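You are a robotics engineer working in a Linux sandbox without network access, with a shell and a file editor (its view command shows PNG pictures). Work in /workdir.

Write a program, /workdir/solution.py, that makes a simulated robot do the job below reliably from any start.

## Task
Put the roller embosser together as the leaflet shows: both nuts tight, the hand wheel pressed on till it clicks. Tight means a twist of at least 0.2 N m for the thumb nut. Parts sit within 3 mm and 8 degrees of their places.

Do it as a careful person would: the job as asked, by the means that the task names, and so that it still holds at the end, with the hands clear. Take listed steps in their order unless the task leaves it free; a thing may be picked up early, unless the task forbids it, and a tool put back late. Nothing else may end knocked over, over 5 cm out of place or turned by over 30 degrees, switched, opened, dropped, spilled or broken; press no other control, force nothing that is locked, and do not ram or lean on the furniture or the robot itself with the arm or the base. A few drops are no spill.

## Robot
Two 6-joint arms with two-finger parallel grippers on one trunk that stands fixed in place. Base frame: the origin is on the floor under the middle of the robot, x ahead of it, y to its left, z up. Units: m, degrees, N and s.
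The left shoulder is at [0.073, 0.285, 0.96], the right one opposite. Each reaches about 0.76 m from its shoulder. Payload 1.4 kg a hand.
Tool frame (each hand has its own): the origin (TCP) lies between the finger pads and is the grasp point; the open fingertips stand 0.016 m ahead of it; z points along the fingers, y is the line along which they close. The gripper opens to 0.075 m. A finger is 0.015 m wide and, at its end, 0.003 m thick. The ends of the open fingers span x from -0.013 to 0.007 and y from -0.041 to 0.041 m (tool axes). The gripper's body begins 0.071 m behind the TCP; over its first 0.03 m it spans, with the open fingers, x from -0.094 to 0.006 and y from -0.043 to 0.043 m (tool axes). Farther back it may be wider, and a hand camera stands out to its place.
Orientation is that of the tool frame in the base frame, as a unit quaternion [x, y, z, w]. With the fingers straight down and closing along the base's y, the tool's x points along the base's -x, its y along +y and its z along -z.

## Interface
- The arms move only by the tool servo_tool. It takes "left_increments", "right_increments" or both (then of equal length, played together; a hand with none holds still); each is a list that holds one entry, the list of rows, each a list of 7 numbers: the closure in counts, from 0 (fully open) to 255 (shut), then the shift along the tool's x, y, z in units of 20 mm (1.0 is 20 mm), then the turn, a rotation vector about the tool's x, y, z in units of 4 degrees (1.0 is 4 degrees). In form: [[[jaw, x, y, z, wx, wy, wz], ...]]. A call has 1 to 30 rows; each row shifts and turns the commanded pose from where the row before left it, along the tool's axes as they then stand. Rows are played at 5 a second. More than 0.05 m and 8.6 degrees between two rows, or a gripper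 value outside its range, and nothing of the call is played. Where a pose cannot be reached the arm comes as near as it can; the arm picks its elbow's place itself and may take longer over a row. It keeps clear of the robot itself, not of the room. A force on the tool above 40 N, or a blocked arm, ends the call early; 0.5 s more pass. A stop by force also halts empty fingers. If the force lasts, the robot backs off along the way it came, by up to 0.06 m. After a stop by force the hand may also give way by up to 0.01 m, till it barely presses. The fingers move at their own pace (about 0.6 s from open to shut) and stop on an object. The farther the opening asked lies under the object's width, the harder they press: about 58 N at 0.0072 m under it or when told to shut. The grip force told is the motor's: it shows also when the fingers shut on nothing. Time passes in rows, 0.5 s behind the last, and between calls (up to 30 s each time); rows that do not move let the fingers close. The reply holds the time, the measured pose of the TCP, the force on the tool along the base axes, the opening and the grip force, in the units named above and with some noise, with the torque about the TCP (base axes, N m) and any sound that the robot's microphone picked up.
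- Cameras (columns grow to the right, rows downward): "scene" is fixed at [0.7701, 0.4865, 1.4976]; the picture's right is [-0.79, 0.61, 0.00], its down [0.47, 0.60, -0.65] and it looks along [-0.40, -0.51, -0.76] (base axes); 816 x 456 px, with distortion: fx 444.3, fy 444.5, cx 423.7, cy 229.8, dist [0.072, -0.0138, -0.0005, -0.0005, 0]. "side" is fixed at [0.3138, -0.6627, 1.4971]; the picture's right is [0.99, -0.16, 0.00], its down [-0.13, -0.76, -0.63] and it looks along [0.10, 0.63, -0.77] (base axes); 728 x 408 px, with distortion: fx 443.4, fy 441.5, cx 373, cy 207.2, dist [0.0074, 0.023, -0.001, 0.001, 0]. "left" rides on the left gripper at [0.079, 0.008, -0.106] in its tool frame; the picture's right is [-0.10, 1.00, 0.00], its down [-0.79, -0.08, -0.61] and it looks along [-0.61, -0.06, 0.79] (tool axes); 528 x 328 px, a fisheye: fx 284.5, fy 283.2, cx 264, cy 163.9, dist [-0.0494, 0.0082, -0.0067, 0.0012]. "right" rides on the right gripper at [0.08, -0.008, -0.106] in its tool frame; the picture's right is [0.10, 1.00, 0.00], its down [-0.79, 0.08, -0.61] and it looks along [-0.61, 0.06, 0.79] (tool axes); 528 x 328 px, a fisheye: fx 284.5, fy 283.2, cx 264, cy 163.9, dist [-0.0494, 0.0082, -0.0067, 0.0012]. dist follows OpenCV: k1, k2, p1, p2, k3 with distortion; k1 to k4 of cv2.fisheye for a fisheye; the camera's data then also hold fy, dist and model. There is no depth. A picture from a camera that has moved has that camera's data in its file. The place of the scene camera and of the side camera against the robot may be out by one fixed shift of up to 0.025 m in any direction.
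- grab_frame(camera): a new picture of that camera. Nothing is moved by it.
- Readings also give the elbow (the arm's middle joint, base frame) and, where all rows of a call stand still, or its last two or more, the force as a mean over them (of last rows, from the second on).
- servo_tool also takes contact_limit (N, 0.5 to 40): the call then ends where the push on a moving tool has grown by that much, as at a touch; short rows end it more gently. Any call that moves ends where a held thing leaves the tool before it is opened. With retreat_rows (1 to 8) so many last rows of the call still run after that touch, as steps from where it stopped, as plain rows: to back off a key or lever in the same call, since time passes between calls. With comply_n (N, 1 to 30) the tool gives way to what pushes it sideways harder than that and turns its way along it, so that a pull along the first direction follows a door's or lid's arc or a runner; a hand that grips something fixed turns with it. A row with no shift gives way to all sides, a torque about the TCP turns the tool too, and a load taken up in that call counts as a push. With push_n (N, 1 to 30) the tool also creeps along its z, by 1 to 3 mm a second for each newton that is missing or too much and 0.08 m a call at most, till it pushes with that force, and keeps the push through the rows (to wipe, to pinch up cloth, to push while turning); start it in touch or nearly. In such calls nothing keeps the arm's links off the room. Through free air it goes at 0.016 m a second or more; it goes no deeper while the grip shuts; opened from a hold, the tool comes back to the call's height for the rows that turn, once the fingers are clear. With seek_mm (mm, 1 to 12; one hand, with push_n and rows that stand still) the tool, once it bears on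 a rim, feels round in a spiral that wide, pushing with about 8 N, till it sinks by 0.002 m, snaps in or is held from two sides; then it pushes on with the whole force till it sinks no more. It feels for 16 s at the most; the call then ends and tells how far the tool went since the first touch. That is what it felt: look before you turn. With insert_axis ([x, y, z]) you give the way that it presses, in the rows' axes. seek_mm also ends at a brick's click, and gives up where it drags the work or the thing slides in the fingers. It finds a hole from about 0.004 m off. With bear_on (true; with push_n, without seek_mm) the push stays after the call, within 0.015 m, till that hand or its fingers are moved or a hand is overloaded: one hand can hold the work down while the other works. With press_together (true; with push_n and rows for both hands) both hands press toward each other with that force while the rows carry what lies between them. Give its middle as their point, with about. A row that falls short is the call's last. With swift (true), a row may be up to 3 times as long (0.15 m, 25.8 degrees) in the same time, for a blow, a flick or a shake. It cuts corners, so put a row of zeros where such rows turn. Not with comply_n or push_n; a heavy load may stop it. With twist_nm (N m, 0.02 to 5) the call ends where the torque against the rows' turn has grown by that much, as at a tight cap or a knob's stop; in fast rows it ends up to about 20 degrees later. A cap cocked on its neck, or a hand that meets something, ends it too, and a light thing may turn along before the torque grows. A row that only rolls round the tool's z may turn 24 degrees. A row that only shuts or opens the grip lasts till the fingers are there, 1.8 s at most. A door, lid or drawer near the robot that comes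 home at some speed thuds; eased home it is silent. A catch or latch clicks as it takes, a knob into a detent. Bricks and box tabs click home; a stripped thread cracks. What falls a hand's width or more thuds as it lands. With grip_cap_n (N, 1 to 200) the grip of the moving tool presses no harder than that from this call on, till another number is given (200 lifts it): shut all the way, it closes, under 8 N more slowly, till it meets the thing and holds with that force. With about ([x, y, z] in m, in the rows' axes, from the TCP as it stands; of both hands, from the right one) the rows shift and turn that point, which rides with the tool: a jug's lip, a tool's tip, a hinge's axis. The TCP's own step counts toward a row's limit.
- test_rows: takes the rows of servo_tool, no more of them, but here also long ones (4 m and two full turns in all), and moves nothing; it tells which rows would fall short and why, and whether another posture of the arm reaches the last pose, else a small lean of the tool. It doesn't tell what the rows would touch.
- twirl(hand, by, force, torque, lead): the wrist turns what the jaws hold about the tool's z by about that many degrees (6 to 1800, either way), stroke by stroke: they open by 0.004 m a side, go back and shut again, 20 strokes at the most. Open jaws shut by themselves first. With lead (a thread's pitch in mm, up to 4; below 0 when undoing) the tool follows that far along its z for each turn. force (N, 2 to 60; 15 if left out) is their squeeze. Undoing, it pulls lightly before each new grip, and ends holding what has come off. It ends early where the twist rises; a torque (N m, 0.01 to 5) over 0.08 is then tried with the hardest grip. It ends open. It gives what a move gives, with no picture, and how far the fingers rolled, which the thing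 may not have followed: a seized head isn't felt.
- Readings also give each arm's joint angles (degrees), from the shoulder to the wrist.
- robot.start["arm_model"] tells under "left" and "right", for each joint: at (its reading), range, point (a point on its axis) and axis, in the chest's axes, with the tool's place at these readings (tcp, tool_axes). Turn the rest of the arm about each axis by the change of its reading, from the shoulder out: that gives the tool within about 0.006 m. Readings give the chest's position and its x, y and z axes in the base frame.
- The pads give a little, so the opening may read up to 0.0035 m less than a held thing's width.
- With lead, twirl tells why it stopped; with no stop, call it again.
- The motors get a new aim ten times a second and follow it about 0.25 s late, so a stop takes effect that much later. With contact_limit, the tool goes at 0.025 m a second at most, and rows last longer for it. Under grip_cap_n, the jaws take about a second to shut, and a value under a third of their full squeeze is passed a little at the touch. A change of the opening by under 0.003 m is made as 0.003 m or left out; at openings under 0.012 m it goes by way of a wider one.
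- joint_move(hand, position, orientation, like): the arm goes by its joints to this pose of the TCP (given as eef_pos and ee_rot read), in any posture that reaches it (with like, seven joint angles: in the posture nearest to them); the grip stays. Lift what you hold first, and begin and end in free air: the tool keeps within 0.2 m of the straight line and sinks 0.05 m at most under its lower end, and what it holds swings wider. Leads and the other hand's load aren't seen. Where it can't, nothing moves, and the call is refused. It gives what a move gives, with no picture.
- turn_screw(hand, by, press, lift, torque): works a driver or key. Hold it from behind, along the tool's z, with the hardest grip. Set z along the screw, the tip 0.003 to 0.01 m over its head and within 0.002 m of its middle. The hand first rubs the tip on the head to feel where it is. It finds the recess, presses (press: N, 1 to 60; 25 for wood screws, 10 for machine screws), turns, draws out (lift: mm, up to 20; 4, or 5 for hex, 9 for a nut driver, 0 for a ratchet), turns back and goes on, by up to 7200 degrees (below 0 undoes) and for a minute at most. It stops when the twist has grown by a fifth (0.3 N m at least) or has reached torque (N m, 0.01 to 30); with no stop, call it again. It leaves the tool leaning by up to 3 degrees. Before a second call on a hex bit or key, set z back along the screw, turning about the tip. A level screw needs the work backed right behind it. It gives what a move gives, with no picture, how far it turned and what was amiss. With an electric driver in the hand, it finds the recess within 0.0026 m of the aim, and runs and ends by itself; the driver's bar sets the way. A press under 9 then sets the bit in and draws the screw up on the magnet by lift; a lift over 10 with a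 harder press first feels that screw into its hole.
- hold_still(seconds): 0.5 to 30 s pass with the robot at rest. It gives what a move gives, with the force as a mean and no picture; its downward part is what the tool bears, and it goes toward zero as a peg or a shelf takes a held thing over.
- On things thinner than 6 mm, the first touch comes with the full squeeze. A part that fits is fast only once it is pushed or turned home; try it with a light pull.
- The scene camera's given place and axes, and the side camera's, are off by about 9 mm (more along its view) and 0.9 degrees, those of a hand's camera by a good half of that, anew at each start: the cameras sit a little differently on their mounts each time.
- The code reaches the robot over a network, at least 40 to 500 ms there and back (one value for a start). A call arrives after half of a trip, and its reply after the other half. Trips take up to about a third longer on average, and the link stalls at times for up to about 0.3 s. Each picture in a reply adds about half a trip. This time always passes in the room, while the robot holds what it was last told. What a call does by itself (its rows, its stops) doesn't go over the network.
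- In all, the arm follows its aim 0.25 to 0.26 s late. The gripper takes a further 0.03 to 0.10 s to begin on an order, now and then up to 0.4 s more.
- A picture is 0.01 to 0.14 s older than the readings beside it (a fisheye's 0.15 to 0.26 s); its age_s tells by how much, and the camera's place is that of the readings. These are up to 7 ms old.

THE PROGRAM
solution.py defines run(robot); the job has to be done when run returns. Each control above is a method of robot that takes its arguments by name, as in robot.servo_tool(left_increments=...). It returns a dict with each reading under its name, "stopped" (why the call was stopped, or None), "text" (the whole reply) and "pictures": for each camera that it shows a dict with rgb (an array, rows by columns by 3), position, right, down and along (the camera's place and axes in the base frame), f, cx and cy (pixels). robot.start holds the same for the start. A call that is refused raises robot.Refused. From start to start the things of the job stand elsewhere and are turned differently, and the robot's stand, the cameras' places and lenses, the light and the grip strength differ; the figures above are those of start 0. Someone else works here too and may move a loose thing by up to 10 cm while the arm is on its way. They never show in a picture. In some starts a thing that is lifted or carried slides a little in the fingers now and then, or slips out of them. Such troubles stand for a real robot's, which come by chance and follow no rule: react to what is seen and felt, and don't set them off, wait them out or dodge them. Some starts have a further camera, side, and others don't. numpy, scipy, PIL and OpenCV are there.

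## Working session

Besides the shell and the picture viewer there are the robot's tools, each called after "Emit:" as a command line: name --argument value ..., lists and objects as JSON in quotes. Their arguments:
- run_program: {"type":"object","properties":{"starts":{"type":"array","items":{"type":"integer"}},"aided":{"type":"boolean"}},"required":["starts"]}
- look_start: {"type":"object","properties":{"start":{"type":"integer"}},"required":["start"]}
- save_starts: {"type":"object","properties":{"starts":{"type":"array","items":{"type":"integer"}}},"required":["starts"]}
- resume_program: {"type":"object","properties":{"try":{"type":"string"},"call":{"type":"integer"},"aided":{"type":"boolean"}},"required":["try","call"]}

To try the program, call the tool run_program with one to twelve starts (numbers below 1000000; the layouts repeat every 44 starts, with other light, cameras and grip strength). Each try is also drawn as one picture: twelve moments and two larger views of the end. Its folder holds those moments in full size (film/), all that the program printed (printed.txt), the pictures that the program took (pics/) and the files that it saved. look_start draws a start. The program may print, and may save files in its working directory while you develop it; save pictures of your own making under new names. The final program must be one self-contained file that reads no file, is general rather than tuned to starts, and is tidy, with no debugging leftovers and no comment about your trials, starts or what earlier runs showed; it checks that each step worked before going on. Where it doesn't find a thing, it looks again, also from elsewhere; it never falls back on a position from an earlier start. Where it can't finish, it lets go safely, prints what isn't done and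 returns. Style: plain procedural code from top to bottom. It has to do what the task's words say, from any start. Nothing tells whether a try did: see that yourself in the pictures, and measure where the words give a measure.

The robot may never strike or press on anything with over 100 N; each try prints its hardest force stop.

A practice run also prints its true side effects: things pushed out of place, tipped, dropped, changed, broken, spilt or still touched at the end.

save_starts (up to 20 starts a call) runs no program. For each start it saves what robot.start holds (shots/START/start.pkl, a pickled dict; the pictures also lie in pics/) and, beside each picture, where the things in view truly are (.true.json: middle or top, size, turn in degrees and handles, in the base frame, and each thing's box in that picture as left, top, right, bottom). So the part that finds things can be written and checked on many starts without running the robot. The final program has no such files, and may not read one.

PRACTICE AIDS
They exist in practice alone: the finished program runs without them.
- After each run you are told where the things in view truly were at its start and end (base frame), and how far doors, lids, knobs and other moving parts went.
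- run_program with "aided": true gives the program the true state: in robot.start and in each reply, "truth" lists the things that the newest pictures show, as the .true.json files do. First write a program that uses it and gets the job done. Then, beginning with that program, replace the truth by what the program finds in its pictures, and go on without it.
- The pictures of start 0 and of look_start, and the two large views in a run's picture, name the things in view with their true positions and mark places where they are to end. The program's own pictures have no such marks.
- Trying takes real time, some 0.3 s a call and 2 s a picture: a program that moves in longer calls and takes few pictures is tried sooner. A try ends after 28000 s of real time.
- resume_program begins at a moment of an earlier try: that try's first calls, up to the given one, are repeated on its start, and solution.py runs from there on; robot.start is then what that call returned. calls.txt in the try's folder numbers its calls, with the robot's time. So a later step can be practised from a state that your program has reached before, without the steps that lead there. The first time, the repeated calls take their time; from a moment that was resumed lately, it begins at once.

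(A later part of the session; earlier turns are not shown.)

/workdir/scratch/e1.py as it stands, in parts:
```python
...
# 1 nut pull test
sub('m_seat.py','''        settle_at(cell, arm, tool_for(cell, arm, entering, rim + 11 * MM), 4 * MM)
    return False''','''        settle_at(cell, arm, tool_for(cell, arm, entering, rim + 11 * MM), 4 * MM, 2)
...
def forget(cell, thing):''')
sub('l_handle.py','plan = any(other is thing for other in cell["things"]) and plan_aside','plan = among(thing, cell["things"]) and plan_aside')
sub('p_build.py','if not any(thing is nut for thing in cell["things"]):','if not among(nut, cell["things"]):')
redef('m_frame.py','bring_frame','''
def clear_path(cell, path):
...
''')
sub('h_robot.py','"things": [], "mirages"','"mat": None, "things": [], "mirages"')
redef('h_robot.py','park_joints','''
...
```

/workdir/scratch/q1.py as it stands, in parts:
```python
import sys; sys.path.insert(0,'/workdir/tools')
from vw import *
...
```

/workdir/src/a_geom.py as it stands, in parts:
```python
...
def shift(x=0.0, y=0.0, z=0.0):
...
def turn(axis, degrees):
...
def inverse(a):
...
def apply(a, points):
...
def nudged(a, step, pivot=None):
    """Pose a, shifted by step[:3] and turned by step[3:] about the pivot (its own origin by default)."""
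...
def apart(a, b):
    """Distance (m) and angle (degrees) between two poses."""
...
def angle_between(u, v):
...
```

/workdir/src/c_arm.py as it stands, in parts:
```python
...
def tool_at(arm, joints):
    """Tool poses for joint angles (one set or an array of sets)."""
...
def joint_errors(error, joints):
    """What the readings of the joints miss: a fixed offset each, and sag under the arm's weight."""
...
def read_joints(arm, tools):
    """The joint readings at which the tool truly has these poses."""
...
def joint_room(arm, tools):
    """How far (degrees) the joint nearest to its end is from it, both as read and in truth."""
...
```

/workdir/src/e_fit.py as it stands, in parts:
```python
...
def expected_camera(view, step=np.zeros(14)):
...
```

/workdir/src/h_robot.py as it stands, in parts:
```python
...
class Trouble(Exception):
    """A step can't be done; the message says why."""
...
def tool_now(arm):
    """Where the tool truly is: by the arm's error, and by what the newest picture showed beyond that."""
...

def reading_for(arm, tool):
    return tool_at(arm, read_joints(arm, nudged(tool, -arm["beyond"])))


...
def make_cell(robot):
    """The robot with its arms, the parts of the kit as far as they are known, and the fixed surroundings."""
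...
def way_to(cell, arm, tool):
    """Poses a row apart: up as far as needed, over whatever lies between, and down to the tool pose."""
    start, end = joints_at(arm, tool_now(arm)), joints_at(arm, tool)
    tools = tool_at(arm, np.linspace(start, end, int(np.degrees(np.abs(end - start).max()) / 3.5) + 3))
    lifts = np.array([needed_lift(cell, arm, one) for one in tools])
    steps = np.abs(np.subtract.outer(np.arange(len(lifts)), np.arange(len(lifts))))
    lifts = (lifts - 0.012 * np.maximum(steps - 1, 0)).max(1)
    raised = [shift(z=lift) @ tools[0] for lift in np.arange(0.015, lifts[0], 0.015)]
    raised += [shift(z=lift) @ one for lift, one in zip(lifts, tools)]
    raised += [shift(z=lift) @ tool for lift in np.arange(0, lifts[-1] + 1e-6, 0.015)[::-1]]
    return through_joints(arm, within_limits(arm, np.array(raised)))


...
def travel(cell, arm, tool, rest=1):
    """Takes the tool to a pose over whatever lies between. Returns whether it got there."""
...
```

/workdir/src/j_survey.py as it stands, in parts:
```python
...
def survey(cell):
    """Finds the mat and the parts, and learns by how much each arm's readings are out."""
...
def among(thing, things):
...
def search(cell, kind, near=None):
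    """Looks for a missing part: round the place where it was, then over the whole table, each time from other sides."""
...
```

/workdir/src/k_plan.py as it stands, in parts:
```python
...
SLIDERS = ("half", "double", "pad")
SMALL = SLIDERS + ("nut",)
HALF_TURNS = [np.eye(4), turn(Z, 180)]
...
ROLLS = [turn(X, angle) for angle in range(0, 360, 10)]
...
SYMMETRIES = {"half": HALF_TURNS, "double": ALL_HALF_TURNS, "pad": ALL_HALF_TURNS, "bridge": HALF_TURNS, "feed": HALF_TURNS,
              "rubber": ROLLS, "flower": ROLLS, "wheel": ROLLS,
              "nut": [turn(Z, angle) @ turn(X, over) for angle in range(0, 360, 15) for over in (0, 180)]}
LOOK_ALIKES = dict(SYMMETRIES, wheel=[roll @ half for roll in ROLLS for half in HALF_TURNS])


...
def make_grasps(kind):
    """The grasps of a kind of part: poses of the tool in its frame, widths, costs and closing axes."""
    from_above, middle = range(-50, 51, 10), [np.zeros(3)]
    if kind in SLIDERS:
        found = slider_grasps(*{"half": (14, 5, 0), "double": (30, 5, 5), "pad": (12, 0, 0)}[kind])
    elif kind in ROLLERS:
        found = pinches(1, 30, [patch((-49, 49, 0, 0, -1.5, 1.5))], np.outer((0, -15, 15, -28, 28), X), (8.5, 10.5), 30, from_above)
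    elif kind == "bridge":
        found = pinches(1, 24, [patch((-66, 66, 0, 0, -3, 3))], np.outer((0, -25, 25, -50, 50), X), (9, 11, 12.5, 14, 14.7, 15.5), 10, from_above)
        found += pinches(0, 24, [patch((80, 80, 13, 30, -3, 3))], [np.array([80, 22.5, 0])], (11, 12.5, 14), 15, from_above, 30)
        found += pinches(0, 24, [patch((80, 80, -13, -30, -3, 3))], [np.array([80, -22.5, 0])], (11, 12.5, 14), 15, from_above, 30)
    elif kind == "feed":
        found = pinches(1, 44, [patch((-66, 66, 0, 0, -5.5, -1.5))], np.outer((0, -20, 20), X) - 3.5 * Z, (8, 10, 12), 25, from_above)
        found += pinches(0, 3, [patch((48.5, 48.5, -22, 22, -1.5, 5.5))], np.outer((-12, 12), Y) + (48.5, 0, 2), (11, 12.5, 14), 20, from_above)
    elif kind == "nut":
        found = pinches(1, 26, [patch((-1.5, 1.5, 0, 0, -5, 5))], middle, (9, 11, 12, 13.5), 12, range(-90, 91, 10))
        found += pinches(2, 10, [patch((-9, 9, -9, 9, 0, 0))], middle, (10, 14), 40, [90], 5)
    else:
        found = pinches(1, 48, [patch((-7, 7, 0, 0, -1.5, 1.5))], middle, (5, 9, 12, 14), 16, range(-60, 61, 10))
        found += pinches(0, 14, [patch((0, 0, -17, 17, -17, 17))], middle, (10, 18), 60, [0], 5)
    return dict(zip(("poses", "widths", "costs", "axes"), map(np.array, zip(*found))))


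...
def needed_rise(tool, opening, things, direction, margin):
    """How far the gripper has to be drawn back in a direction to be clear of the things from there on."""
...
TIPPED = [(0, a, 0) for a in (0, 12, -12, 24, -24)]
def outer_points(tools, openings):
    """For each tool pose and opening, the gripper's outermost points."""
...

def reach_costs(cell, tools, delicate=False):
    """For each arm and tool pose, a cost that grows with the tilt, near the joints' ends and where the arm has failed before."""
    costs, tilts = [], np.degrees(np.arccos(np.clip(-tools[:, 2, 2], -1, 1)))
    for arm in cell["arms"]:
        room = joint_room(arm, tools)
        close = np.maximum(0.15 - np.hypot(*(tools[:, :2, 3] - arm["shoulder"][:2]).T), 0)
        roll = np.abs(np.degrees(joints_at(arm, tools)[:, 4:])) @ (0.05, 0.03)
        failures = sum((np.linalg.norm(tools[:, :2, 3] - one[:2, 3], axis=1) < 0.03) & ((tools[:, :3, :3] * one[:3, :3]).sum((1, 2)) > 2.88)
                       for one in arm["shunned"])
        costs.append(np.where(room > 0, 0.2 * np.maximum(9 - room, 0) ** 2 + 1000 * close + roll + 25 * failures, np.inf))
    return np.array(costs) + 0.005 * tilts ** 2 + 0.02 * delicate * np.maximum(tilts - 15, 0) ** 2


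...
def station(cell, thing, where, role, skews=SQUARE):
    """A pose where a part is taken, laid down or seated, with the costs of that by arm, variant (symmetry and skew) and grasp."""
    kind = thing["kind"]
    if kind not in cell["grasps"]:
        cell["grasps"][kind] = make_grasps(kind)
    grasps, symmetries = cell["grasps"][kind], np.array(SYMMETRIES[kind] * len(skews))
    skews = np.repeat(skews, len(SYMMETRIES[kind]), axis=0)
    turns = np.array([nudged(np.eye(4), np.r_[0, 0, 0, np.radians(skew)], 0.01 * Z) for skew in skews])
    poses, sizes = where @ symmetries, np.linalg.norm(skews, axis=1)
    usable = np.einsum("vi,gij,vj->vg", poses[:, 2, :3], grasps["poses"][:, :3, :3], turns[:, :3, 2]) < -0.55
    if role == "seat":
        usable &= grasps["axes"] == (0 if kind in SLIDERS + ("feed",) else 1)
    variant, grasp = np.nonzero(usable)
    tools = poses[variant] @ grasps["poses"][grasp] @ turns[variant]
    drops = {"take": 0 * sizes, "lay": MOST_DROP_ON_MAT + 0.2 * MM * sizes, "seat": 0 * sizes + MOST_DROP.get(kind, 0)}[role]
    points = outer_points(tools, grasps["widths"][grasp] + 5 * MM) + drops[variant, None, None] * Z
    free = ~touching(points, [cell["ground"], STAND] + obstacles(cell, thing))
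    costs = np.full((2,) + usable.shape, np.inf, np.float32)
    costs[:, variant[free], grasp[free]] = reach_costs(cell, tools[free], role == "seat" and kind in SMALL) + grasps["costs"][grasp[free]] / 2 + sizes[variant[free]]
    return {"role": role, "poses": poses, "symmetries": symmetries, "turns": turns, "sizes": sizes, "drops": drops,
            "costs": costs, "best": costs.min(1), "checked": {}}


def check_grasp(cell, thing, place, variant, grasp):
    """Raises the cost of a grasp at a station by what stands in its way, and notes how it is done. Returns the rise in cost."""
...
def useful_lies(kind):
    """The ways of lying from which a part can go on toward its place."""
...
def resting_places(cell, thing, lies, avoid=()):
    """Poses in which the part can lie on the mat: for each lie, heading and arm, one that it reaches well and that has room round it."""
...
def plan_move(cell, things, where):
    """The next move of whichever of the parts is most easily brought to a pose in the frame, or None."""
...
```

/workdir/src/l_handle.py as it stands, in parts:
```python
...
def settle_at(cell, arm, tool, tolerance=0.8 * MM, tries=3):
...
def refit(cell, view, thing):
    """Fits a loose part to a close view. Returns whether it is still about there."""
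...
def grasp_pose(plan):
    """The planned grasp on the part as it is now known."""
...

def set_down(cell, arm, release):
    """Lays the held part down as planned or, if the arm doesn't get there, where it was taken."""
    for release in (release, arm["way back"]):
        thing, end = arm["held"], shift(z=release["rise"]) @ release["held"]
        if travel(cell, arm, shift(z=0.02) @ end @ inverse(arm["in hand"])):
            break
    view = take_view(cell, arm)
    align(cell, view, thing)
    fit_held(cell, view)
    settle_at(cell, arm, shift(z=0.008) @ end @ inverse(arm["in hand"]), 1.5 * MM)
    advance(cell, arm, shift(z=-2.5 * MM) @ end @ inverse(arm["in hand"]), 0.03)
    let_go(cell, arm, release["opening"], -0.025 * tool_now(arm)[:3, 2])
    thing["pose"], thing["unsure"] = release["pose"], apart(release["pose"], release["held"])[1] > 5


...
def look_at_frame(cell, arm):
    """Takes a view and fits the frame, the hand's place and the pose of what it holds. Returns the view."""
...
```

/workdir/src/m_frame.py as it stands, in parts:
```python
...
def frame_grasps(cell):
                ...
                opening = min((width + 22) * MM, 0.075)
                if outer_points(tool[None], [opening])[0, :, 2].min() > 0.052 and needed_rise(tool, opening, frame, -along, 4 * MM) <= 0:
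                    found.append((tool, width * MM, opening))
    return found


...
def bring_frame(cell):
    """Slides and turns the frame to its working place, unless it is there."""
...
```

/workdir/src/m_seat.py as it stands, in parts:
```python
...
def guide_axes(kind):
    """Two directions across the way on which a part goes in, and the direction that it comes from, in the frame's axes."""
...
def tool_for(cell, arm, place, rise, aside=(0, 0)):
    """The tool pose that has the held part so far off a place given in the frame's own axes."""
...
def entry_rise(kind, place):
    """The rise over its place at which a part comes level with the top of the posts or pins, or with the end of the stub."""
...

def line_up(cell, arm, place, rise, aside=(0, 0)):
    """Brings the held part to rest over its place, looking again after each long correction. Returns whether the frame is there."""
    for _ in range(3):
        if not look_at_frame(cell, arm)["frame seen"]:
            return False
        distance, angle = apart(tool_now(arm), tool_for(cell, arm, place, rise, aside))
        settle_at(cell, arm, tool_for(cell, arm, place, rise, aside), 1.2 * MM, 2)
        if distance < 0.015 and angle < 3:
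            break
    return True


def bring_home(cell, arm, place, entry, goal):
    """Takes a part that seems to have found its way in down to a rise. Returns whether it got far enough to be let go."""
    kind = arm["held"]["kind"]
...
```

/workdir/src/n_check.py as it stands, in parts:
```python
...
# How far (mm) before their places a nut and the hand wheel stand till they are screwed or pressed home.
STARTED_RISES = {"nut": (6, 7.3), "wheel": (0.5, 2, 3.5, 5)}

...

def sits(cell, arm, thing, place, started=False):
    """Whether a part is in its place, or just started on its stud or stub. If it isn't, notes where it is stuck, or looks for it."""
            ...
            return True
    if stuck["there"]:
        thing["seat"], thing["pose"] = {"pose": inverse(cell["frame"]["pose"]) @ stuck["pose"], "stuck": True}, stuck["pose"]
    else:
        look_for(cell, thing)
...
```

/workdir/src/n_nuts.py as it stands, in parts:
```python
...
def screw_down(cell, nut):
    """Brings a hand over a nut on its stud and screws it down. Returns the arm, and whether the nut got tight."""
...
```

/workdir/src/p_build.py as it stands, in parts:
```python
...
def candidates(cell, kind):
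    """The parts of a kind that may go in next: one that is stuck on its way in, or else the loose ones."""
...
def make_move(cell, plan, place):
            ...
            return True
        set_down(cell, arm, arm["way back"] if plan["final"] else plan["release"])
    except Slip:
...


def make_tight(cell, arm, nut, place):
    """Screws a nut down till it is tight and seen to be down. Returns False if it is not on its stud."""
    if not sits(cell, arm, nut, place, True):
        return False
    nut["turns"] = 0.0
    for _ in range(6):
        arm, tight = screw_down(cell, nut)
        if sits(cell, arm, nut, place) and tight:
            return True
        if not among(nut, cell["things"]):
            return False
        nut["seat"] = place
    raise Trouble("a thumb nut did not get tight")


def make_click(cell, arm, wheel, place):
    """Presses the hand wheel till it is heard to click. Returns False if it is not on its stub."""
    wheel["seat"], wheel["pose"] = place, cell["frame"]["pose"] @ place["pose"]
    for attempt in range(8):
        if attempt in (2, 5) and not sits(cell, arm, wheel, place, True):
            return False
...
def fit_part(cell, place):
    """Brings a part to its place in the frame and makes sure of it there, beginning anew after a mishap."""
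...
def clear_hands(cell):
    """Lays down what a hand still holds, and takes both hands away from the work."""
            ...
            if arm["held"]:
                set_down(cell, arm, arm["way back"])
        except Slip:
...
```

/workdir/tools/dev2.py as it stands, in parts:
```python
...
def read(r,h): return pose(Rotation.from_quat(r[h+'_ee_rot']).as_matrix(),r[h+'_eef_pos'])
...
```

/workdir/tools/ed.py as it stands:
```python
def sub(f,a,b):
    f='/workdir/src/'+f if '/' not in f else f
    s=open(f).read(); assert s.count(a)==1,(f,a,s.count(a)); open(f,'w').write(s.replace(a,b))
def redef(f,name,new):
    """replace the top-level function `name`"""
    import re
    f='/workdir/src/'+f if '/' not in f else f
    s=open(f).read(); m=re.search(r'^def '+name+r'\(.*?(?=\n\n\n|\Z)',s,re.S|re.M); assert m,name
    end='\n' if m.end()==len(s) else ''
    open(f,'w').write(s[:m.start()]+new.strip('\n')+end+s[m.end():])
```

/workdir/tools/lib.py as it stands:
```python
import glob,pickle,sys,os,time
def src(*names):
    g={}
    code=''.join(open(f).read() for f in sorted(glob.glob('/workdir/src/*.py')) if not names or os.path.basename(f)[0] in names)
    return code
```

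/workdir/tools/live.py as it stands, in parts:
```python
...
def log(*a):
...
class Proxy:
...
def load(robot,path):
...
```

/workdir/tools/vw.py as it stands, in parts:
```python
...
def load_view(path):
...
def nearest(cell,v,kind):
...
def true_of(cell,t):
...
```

View /workdir/scratch/v.png

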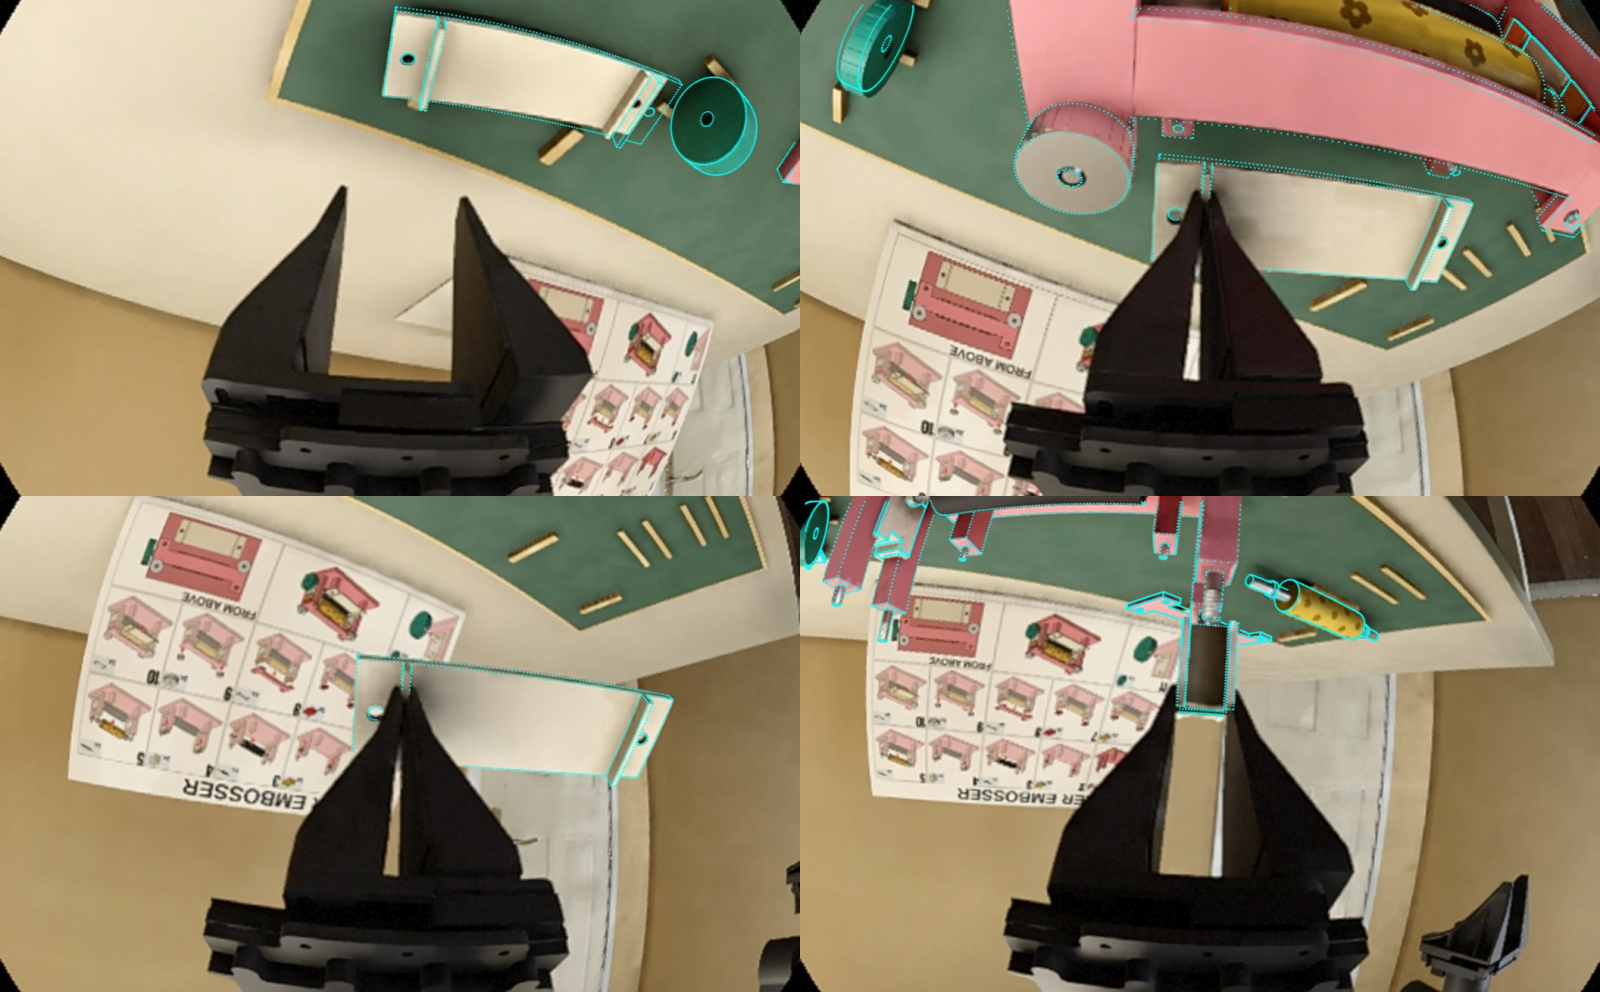

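```bash
cd /workdir; cp -r src scratch/src_bak8; cat > scratch/e8.py <<'E'
import sys; sys.path.insert(0,'/workdir/tools')
from ed import *
# poses beyond the joints' range
sub('h_robot.py','''def reading_for(arm, tool):
    return tool_at(arm, read_joints(arm, nudged(tool, -arm["beyond"])))
''','''def reading_for(arm, tool):
    return tool_at(arm, within_limits(arm, nudged(tool, -arm["beyond"])[None], np.radians(4))[0])
''')
redef('h_robot.py','within_limits','''
def within_limits(arm, tools, slack=0.0):
    """The joint readings for these poses; a pose beyond the range of wrist or elbow is tipped about the fingertips."""
    highest = JOINT_HIGH[3] - max(joint_errors(arm["error"], np.radians([0, 30, 70, 80, 0, 0]))[3], 0) + np.radians(1) + slack
    lowest, joints = JOINT_LOW[2] - np.radians(2) - slack, read_joints(arm, tools)
    for _ in range(6):
        tips = np.maximum(joints[:, 3] - highest, 0) + np.maximum(lowest - joints[:, 2], 0) / 2
        if tips.any():
            tools = np.array([nudged(one, np.r_[0, 0, 0, 0.6 * tip * np.sin(swing), -0.6 * tip * np.cos(swing), 0], apply(one, 0.016 * Z))
                              for one, tip, swing in zip(tools, np.minimum(tips, 0.3), joints[:, 0])])
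            joints = read_joints(arm, tools)
    return np.clip(joints, JOINT_LOW - np.radians(3) - slack, JOINT_HIGH + np.radians(3) + slack)
''')
redef('m_seat.py','line_up','''
def line_up(cell, arm, place, rise, aside=(0, 0)):
    """Brings the held part to rest over its place, looking again after each long correction. Returns whether that is in sight and reach."""
    for _ in range(3):
        view = look_at_frame(cell, arm)
        tool = tool_for(cell, arm, place, rise, aside)
        if not view["frame seen"] or joint_room(arm, tool) < -6:
            return False
        distance, angle = apart(tool_now(arm), tool)
        settle_at(cell, arm, tool, 1.2 * MM, 2)
        if distance < 0.015 and angle < 3:
            break
    return True
''')
# the planner also minds the reach where a part enters
sub('k_plan.py','''def reach_costs(cell, tools, delicate=False):''','''def reach_costs(cell, tools, delicate=False, approach=None):''')
sub('k_plan.py','''        room = joint_room(arm, tools)
        close =''','''        room = joint_room(arm, tools)
        if approach is not None:
            room = np.minimum(room, joint_room(arm, approach @ tools) + 3)
        close =''')
sub('k_plan.py','''    usable = np.einsum("vi,gij,vj->vg", poses[:, 2, :3], grasps["poses"][:, :3, :3], turns[:, :3, 2]) < -0.55
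    if role == "seat":
        usable &= grasps["axes"] == (0 if kind in SLIDERS + ("feed",) else 1)
''','''    usable, approach = np.einsum("vi,gij,vj->vg", poses[:, 2, :3], grasps["poses"][:, :3, :3], turns[:, :3, 2]) < -0.55, None
    if role == "seat":
        usable &= grasps["axes"] == (0 if kind in SLIDERS + ("feed",) else 1)
        entry = entry_rise(kind, inverse(cell["frame"]["pose"]) @ where)
        approach = shift(*(entry + 7 * MM) * cell["frame"]["pose"][:3, :3] @ guide_axes(kind)[:, 2])
''')
sub('k_plan.py','''    costs[:, variant[free], grasp[free]] = reach_costs(cell, tools[free], role == "seat" and kind in SMALL) + grasps["costs"][grasp[free]] / 2 + sizes[variant[free]]
''','''    variant, grasp, reach = variant[free], grasp[free], reach_costs(cell, tools[free], role == "seat" and kind in SMALL, approach)
    costs[:, variant, grasp] = reach + grasps["costs"][grasp] / 2 + sizes[variant]
''')
# nuts have an upper side
sub('k_plan.py','''              "rubber": ROLLS, "flower": ROLLS, "wheel": ROLLS,
              "nut": [turn(Z, angle) @ turn(X, over) for angle in range(0, 360, 15) for over in (0, 180)]}
LOOK_ALIKES = dict(SYMMETRIES, wheel=[roll @ half for roll in ROLLS for half in HALF_TURNS])
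''','''              "rubber": ROLLS, "flower": ROLLS, "wheel": ROLLS, "nut": [turn(Z, angle) for angle in range(0, 360, 15)]}
# These parts look the same from both sides, but go on one way round.
TURNED_OVER = {"nut": turn(X, 180), "wheel": turn(Z, 180)}
LOOK_ALIKES = dict(SYMMETRIES, **{kind: SYMMETRIES[kind] + [one @ over for one in SYMMETRIES[kind]] for kind, over in TURNED_OVER.items()})
''')
sub('n_check.py','''STARTED_RISES = {"nut": (6, 7.3),''','''STARTED_RISES = {"nut": (0.6, 6, 7.3),''')
sub('n_check.py','''        thing["seat"], thing["pose"] = {"pose": inverse(cell["frame"]["pose"]) @ stuck["pose"], "stuck": True}, stuck["pose"]
''','''        note_stuck(cell, thing, stuck["pose"])
''')
sub('n_check.py','''def sits(cell,''','''def note_stuck(cell, thing, where):
    """Notes that a part is in the frame at this pose and has to come out again."""
    thing["seat"], thing["pose"] = {"pose": inverse(cell["frame"]["pose"]) @ where, "stuck": True}, where


def sits(cell,''')
redef('p_build.py','make_tight','''
def make_tight(cell, arm, nut, place):
    """Screws a nut down till it is tight and seen to be down. Returns False if it is not on its stud or has to come off again."""
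    if not sits(cell, arm, nut, place, True):
        return False
    nut["turns"] = 0.0
    for _ in range(6):
        arm, tight = screw_down(cell, nut)
        down = sits(cell, arm, nut, place)
        if down and tight:
            return True
        if not among(nut, cell["things"]):
            return False
        if down and nut["turns"] > 12:
            # A nut that spins freely on the bridge is upside down.
            note_stuck(cell, nut, nut["pose"] @ TURNED_OVER["nut"])
            return False
        nut["seat"] = place
    raise Trouble("a thumb nut did not get tight")
''')
# laying a part down again after a failed try
open('/workdir/src/k_plan.py','a').write('''

def plan_return(cell, arm):
    """How to lay the held part down again: where it was taken if that is easy with the present grip, else on a free spot."""
    thing, back, side = arm["held"], arm["way back"], int(arm is cell["arms"][1])
    kind, grasp = thing["kind"], inverse(arm["in hand"])
    on_table = back["pose"][2, 3] < cell["mat"]["pose"][2, 3] + 0.03
    if kind in ROLLERS or on_table and reach_costs(cell, (back["held"] @ grasp)[None])[side, 0] < 12:
        return back
    as_held = dict(cell, grasps={kind: {"poses": grasp[None], "widths": np.array([arm["width"]]), "costs": np.zeros(1)}})
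    places = [station(as_held, thing, place, "lay", TIPPED) for place in resting_places(cell, thing, useful_lies(kind))]
    costs = np.array([place["costs"][side, :, 0] for place in places])
    for k, variant in zip(*np.unravel_index(np.argsort(costs, None)[:40], costs.shape)):
        if costs[k, variant] < np.inf and check_grasp(as_held, thing, places[k], variant, 0) < np.inf:
            return places[k]["checked"][variant, 0]
    return back
''')
sub('l_handle.py','''    """Lays the held part down as planned or, if the arm doesn't get there, where it was taken."""
    for release in (release, arm["way back"]):
        thing, end = arm["held"], shift(z=release["rise"]) @ release["held"]
        if travel(cell, arm, shift(z=0.02) @ end @ inverse(arm["in hand"])):
            break
''','''    """Lays the held part down as planned or, without a plan or if the arm doesn't get there, where that is easy."""
    for release in (release, None):
        release = release or plan_return(cell, arm)
        thing, end = arm["held"], shift(z=release["rise"]) @ release["held"]
        if travel(cell, arm, shift(z=0.02) @ end @ inverse(arm["in hand"])):
            break
''')
sub('l_handle.py','def set_down(cell, arm, release):','def set_down(cell, arm, release=None):')
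sub('p_build.py','''set_down(cell, arm, arm["way back"] if plan["final"] else plan["release"])''','''set_down(cell, arm, None if plan["final"] else plan["release"])''')
sub('p_build.py','''set_down(cell, arm, arm["way back"])''','''set_down(cell, arm)''')
# the shut fingers must meet the post, not a bearing
sub('m_frame.py','''                if outer_points(tool[None], [opening])[0, :, 2].min() > 0.052 and needed_rise(tool, opening, frame, -along, 4 * MM) <= 0:
''','''                clear = needed_rise(tool, opening, frame, -along, 4 * MM) <= 0 and needed_rise(tool, width * MM, frame[1:], -along, -0.5 * MM) <= 0
                if clear and outer_points(tool[None], [opening])[0, :, 2].min() > 0.052:
''')
E
python scratch/e8.py; sed -n 1,135p src/g_detect.py | grep -n "LEAST_SUPPORT\|def merit\|def borne_out\|def settle" ; grep -n "def settle" -A22 src/g_detect.py; grep -n "def merit" -A5 src/g_detect.py;  grep -n "def borne_out" -A8 src/g_detect.py; grep -n "^LEAST_SUPPORT" -A2 src/*.py; grep -n "def resting" -A14 src/g_detect.py
```

```text
20:LEAST_SUPPORT = {"frame": 0.27, "bridge": 0.36, "rubber": 0.23, "flower": 0.22, "feed": 0.36, "wheel": 0.33,
192:def settle(cell, views, thing, others, reaches=(3, 3, 2)):
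193-    """Fits a part that lies on the ground; a part that comes out nearly level is fitted again as level."""
194-    kind = thing["kind"]
195-    raised, tilted = kind in ("bridge", "feed"), kind == "bridge" or np.abs(thing["pose"][2, :3]).max() < np.cos(np.radians(1))
196-    for _ in range(2):
197-        thing["spread"] = spread_of((4 * MM, 4 * MM, (5 if raised else 0.8) * MM), (6, 6, 8) if tilted else (0.3, 0.3, 8))
198-        adjust(views, [thing], reaches, others)
199-        axis = np.abs(thing["pose"][2, :3]).argmax()
200-        up = thing["pose"][:3, axis] * np.sign(thing["pose"][2, axis])
201-        if kind != "bridge" and angle_between(up, Z) < 7:
202-            thing["pose"], tilted = nudged(thing["pose"], np.r_[0, 0, 0, np.cross(up, Z)]), False
203-        if _ == 0 and not raised:
204-            thing["pose"] = resting(cell, kind, thing["pose"])
205-
206-
207-def merit(thing):
208-    """The length of a fitted thing's edges that is borne out, less what chance would give."""
209-    return thing["seen"] * (thing["support"] - 0.24)
210-
211-
212-def bareness(views, points):
213-    """The share of these points at which, and just beside which, the views show bare ground."""
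214-    bare, shown = 0.5, 1.0
207:def merit(thing):
208-    """The length of a fitted thing's edges that is borne out, less what chance would give."""
209-    return thing["seen"] * (thing["support"] - 0.24)
210-
211-
212-def bareness(views, points):
234:def borne_out(thing, expected=False):
235-    """Whether an appraised part is really there. Less is asked of one that is where it was expected."""
236-    support, distinct = thing["support"] / LEAST_SUPPORT[thing["kind"]], thing["distinct"]
237-    if thing["seen"] < 60 or thing["bare"] > 0.3 and thing["kind"] not in ("nut", "double"):
238-        return False
239-    if expected:
240-        return support > 1.3 or support > 0.8 and distinct > 0.03 or distinct > 0.13
241-    return support > 1 and distinct > 0.03 or distinct > 0.22
242-
src/g_detect.py:20:LEAST_SUPPORT = {"frame": 0.27, "bridge": 0.36, "rubber": 0.23, "flower": 0.22, "feed": 0.36, "wheel": 0.33,
src/g_detect.py-21-                 "pad": 0.33, "half": 0.33, "double": 0.38, "nut": 0.52}
src/g_detect.py-22-STUB = np.outer(np.arange(96, 110), X) * MM
42:def resting(cell, kind, where):
43-    """The pose moved up or down till the part's lowest corners are on the ground."""
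44-    corners = apply(where, SHAPES[kind]["corners"])
45-    lowest = corners[:, 2].min()
46-    return shift(z=ground_height(cell, corners[corners[:, 2] < lowest + 1.5 * MM].mean(0)) - lowest) @ where
47-
48-
49-def bell(features, mean, scatter):
50-    return np.exp(-0.5 * np.square((features - np.float32(mean)) / np.float32(scatter)) @ np.ones(3, np.float32)) / np.float32(np.prod(scatter))
51-
52-
53-def colour_features(view):
54-    logs = np.log(balanced(view) + 0.04)
55-    features = np.dstack([logs[..., 0] - logs[..., 1], logs[..., 2] - logs[..., 1], logs.max(2)])
56-    features[view["rgb"].max(2) > 245, 1] *= 1.5
```

```bash
cd /workdir; export OMP_NUM_THREADS=1 OPENBLAS_NUM_THREADS=1; cat > scratch/f2.py <<'E'
import sys,glob; sys.path.insert(0,'/workdir/tools')
from vw import *
for f in sorted(glob.glob('/workdir/runs/04[01]_start*/*hover_feed.view')):
    cell,v=load_view(f);t=nearest(cell,v,'feed');v['camera']=expected_camera(v)
    try: u=true_of(cell,t)
    except Exception: u={'tilt':None}
    s0=t['support'];r=refit(cell,v,t)
    print(f[14:],r,'%.2f -> %.2f'%(s0,t['support']),'tilt %.1f'%angle_between(t['pose'][:3,2],Z),u['tilt'],'z %.1f'%(1000*(t['pose'][2,3]-cell['mat']['pose'][2,3])),(v['arm']['beyond']*U)[:3].round(1))
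E
python - <<'E'
import sys; sys.path.insert(0,'/workdir/tools')
from ed import *
sub('g_detect.py','''    raised, tilted = kind in ("bridge", "feed"), kind == "bridge" or np.abs(thing["pose"][2, :3]).max() < np.cos(np.radians(1))
    for _ in range(2):''','''    raised = kind in ("bridge", "feed")
    tilted = raised or np.abs(thing["pose"][2, :3]).max() < np.cos(np.radians(1))
    for first in (True, False):''')
sub('g_detect.py','''        if kind != "bridge" and angle_between(up, Z) < 7:''','''        if angle_between(up, Z) < {"bridge": 0, "feed": 2.5}.get(kind, 7):''')
sub('g_detect.py','''        if _ == 0 and not raised:''','''        if first and not raised:''')
E
python scratch/f2.py
```

```text
040_start621/509_hover_feed.view True 0.74 -> 0.75 tilt 0.0 0 z 13.8 [ 0.1 -0.4  0.3]
040_start623/484_hover_feed.view True 0.65 -> 0.65 tilt 0.0 0 z 13.8 [-1.1 -1.5 -0.1]
040_start624/452_hover_feed.view True 0.66 -> 0.66 tilt 0.0 0 z 13.7 [-0.6 -0.9 -0.2]
040_start646/454_hover_feed.view True 0.72 -> 0.72 tilt 0.0 0 z 13.9 [-0.3 -1.2  0.2]
040_start647/495_hover_feed.view True 0.65 -> 0.65 tilt 0.0 0 z 13.6 [-0.1 -1.1  0. ]
040_start647/511_hover_feed.view True 0.66 -> 0.66 tilt 0.0 0 z 6.0 [0.  0.5 0.4]
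040_start648/504_hover_feed.view True 0.63 -> 0.63 tilt 0.0 0 z 14.2 [-0.4 -0.6 -0.2]
040_start648/520_hover_feed.view True 0.68 -> 0.68 tilt 0.0 0 z 6.0 [-0.5  1.7  0.5]
040_start651/515_hover_feed.view True 0.76 -> 0.77 tilt 0.0 0 z 13.4 [-0.1 -0.9  0.2]
040_start652/481_hover_feed.view True 0.67 -> 0.67 tilt 0.0 0 z 13.2 [-1.  -1.  -0.4]
040_start652/496_hover_feed.view True 0.78 -> 0.78 tilt 0.0 0 z 5.7 [1.2 0.3 0.6]
040_start653/471_hover_feed.view True 0.78 -> 0.78 tilt 0.0 0 z 13.0 [ 0.2 -0.4 -0.2]
040_start653/487_hover_feed.view True 0.74 -> 0.74 tilt 0.0 0 z 5.5 [ 0.5 -0.   0.2]
040_start654/444_hover_feed.view True 0.69 -> 0.69 tilt 0.0 0 z 13.5 [-0.  -1.2  0. ]
040_start656/462_hover_feed.view True 0.58 -> 0.58 tilt 0.0 0 z 14.4 [-0.3 -0.1  0.2]
041_start704/1279_hover_feed.view True 0.37 -> 0.54 tilt 4.2 4 z 14.4 [ 8.5 -4.1  9.7]
041_start704/1715_hover_feed.view False 0.07 -> 0.07 tilt 0.0 180 z 14.4 [-4.2 -1.1 -3. ]
041_start706/429_hover_feed.view True 0.64 -> 0.64 tilt 0.0 0 z 13.6 [-0.3 -1.  -0. ]
041_start708/482_hover_feed.view True 0.79 -> 0.79 tilt 0.0 0 z 13.7 [-0.4 -0.  -0.1]
041_start710/441_hover_feed.view True 0.66 -> 0.66 tilt 0.0 0 z 13.9 [ 0.1 -1.1  0.4]
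041_start719/439_hover_feed.view True 0.70 -> 0.70 tilt 0.0 0 z 13.4 [ 0.1 -1.3  0.4]
041_start723/484_hover_feed.view True 0.75 -> 0.75 tilt 0.0 0 z 14.0 [ 0.  -0.4  0.5]
041_start724/463_hover_feed.view True 0.68 -> 0.68 tilt 0.0 0 z 13.8 [-0.6 -0.6  0. ]
041_start730/487_hover_feed.view True 0.69 -> 0.69 tilt 0.0 0 z 13.1 [-0.1 -0.9 -0. ]
041_start731/442_hover_feed.view True 0.67 -> 0.67 tilt 0.0 0 z 14.2 [-0.4 -1.  -0. ]
041_start732/483_hover_feed.view True 0.76 -> 0.76 tilt 0.0 0 z 11.8 [ 0.6  0.3 -0.6]
041_start732/499_hover_feed.view True 0.63 -> 0.63 tilt 0.0 0 z 5.4 [-0.8  0.2 -0.1]
041_start733/478_hover_feed.view True 0.78 -> 0.78 tilt 0.0 0 z 13.2 [-0.5 -0.5  0.2]
041_start733/494_hover_feed.view True 0.66 -> 0.66 tilt 0.0 0 z 5.7 [-0.8 -1.6 -0. ]
041_start733/511_hover_feed.view True 0.65 -> 0.65 tilt 0.0 0 z 6.1 [-0.   0.2 -0.1]
```

```bash
cd /workdir; export OMP_NUM_THREADS=1 OPENBLAS_NUM_THREADS=1; cat > scratch/p5.py <<'E'
import sys,glob,re,os; sys.path[:0]=['/workdir/tools']
from live import *
import live
live.log=lambda *a:None
for d in sorted(glob.glob('/workdir/runs/%s_start*'%sys.argv[1])):
    L=open(d+'/log.txt').read();out=d[14:]
    for k in range(15):
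        f=d+('/s%d.pkl'%(k-1) if k else '/placed.pkl')
        m=re.search(r'==== SEAT %d .*\n\[\d+\] PLAN \w+ t=\d+ cpu \S+ (\w+) cost (\d+) moves (\d)'%k,L)
        if not os.path.exists(f) or not m or k==0: continue
        cell=load(None,f);S=SEATS[k];cell['reply']={'time_s':0}
        for a in cell['arms']: a['shunned']=[]
        p=plan_move(cell,candidates(cell,S['kind']),cell['frame']['pose']@S['pose'])
        if not p: out+=f' {k}:NONE';continue
        if abs(p['cost']-int(m[2]))>1.5 or p['moves']!=int(m[3]): out+=f" {k}{S['kind'][:2]}:{m[1][0]}{m[2]}*{m[3]}->{p['arm']['hand'][0]}{p['cost']:.0f}*{p['moves']}"
    print(out,flush=True)
E
(python scratch/p5.py 040 > scratch/p5a.txt &  python scratch/p5.py 041 > scratch/p5b.txt; wait); cat scratch/p5a.txt scratch/p5b.txt
```

```text
040_start621 14wh:r20*1->r24*1
040_start623 1ha:r25*1->r39*1 4do:r7*1->r10*1 7ha:r15*1->r17*1
040_start624
040_start646
040_start647
040_start648 4do:r21*1->r24*1
040_start650 1ha:r239*3->r243*3
040_start651 1ha:r28*1->r35*1 7ha:r14*1->r17*1 9pa:r40*1->r42*1
040_start652 3do:r8*1->r10*1
040_start653 1ha:r24*1->r29*1 4do:r9*1->r13*1 7ha:r13*1->r16*1
040_start654
040_start656 12nu:r18*1->r21*1 14wh:r22*1->r26*1
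041_start704 1ha:r15*1->r25*1
041_start706
041_start708 13fe:r23*1->r25*1 14wh:r19*1->r22*1
041_start710
041_start719 1ha:r27*1->r36*1
041_start722 1ha:r45*1->r49*1 6ha:l13*1->l15*1
041_start723 3do:r10*1->l17*1
041_start724
041_start730 14wh:r19*1->r23*1
041_start731
041_start732 2ru:l17*1->l19*1
041_start733 1ha:r147*2->r149*2 3do:r6*1->r9*1 6ha:r12*1->r16*1 7ha:r18*1->r23*1 8pa:r11*1->r14*1 9pa:r19*1->r22*1
```

```bash
cd /workdir; export OMP_NUM_THREADS=1 OPENBLAS_NUM_THREADS=1; cat > scratch/n5.py <<'E'
import sys,glob,re,os; sys.path[:0]=['/workdir/tools']
from live import *
import live
live.log=lambda *a:None
for f in sys.argv[1:]:
    cell=load(None,f);cell['reply']={'time_s':0}
    for a in cell['arms']: a['shunned']=[]
    nut=[t for t in cell['things'] if t['kind']=='nut' and t['seat']][-1];S=nut['seat'] if 'name' in nut['seat'] else SEATS[12]
    note_stuck(cell,nut,cell['frame']['pose']@S['pose']@TURNED_OVER['nut']);out=f[5:]
    for _ in range(4):
        t0=time.time();p=plan_move(cell,[nut],cell['frame']['pose']@S['pose'])
        if not p: out+=' NONE';break
        T=grasp_pose(p);R=p['release'];T2=R['held']@p['grasp']
        out+=f"\n    {p['arm']['hand'][0]} cost {p['cost']:.0f} moves {p['moves']} w {p['width']*1000:.0f} tilt take {angle_between(T[:3,2],-Z):.0f} skew {apart(p['skew'],np.eye(4))[1]:.0f} lay {angle_between(T2[:3,2],-Z):.0f} tipped {apart(R['held'],R['pose'])[1]:.0f} rise {R['rise']*1000:.1f} nut axis {angle_between(R['pose'][:3,2],Z):.0f} at {(R['pose'][:3,3]*1000).round()} {time.time()-t0:.1f}s"
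        if p['final']: break
        nut['pose'],nut['seat']=R['pose'],None
    print(out,flush=True)
E
python scratch/n5.py runs/041_start722/nut759.pkl runs/041_start722/nut440.pkl $(ls runs/041_start70[68]/nut*.pkl)
```

```text
041_start722/nut759.pkl NONE
041_start722/nut440.pkl NONE
041_start706/nut307.pkl NONE
041_start706/nut381.pkl NONE
041_start708/nut364.pkl NONE
041_start708/nut437.pkl NONE
```

```bash
cd /workdir; export OMP_NUM_THREADS=1 OPENBLAS_NUM_THREADS=1; python - <<'E'
import sys; sys.path.insert(0,'/workdir/tools')
from ed import *
sub('k_plan.py','''middle, (9, 11, 12, 13.5), 12, range(-90, 91, 10))''','''middle, (9, 11, 12, 13.5), 12)''')
E
python scratch/n5.py runs/041_start722/nut759.pkl runs/041_start722/nut440.pkl $(ls runs/041_start70[68]/nut*.pkl)
```

```text
041_start722/nut759.pkl
    l cost 133 moves 2 w 26 tilt take 50 skew 0 lay 40 tipped 0 rise 0.0 nut axis 90 at [330. 453. 760.] 22.0s
    l cost 52 moves 1 w 26 tilt take 50 skew 0 lay 40 tipped 0 rise 0.0 nut axis 0 at [341. 156. 853.] 0.4s
041_start722/nut440.pkl
    l cost 132 moves 2 w 26 tilt take 50 skew 0 lay 40 tipped 0 rise 0.0 nut axis 90 at [330. 453. 760.] 22.3s
    l cost 53 moves 1 w 26 tilt take 50 skew 0 lay 40 tipped 0 rise 0.0 nut axis 0 at [463.  46. 853.] 0.2s
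041_start706/nut307.pkl
    l cost 135 moves 2 w 26 tilt take 50 skew 0 lay 40 tipped 0 rise 0.0 nut axis 90 at [365. 351. 760.] 21.7s
    l cost 55 moves 1 w 26 tilt take 50 skew 0 lay 40 tipped 0 rise 0.0 nut axis 0 at [468. -57. 852.] 0.2s
041_start706/nut381.pkl
    l cost 135 moves 2 w 26 tilt take 50 skew 0 lay 40 tipped 0 rise 0.0 nut axis 90 at [365. 351. 760.] 21.7s
    l cost 55 moves 1 w 26 tilt take 50 skew 0 lay 40 tipped 0 rise 0.0 nut axis 0 at [468. -55. 852.] 0.2s
041_start708/nut364.pkl
    l cost 137 moves 2 w 26 tilt take 40 skew 0 lay 50 tipped 0 rise 0.0 nut axis 90 at [ 342. -169.  760.] 28.1s
    r cost 54 moves 1 w 26 tilt take 50 skew 0 lay 40 tipped 0 rise 0.0 nut axis 0 at [454.  18. 853.] 0.2s
041_start708/nut437.pkl
    l cost 134 moves 2 w 26 tilt take 40 skew 0 lay 50 tipped 0 rise 0.0 nut axis 90 at [ 342. -169.  760.] 26.5s
    r cost 54 moves 1 w 26 tilt take 50 skew 0 lay 40 tipped 0 rise 0.0 nut axis 0 at [330. 128. 853.] 0.2s
```

```bash
cd /workdir; export OMP_NUM_THREADS=1 OPENBLAS_NUM_THREADS=1; cat scratch/sol_stub.py; cat > scratch/sol_flip.py <<'E'
import sys; sys.path[:0]=['/workdir/tools']
import live
from live import *
def run(robot):
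    try:
        cell=make_cell(Proxy(robot));survey(cell);bring_frame(cell)
        for k in (0,1,2,10,14,11):
            kind=SEATS[k]['kind']
            if kind in TURNED_OVER:
                for t in cell['things']:
                    if t['kind']==kind: t['pose']=t['pose']@TURNED_OVER[kind]
            try: fit_part(cell,SEATS[k])
            except Trouble as t: log('TROUBLE',t);print(t)
        clear_hands(cell)
    except Exception:
        import traceback;log(traceback.format_exc());print(traceback.format_exc()[-600:])
    log('END')
E
for a in "0 0 1" "18 0.15 2" "7 0.25 3 d"; do python scratch/smoke.py $a | tail -3; done; cp scratch/sol_flip.py solution.py
```

```text
import sys; sys.path.insert(0,'/workdir/tools')
from live import *
[368] PRESSED True t=313
[369] END t=318 cpu 14

[381] PRESSED True t=332
[382] END t=337 cpu 19

[530] PRESSED True t=456
[531] END t=460 cpu 57
```

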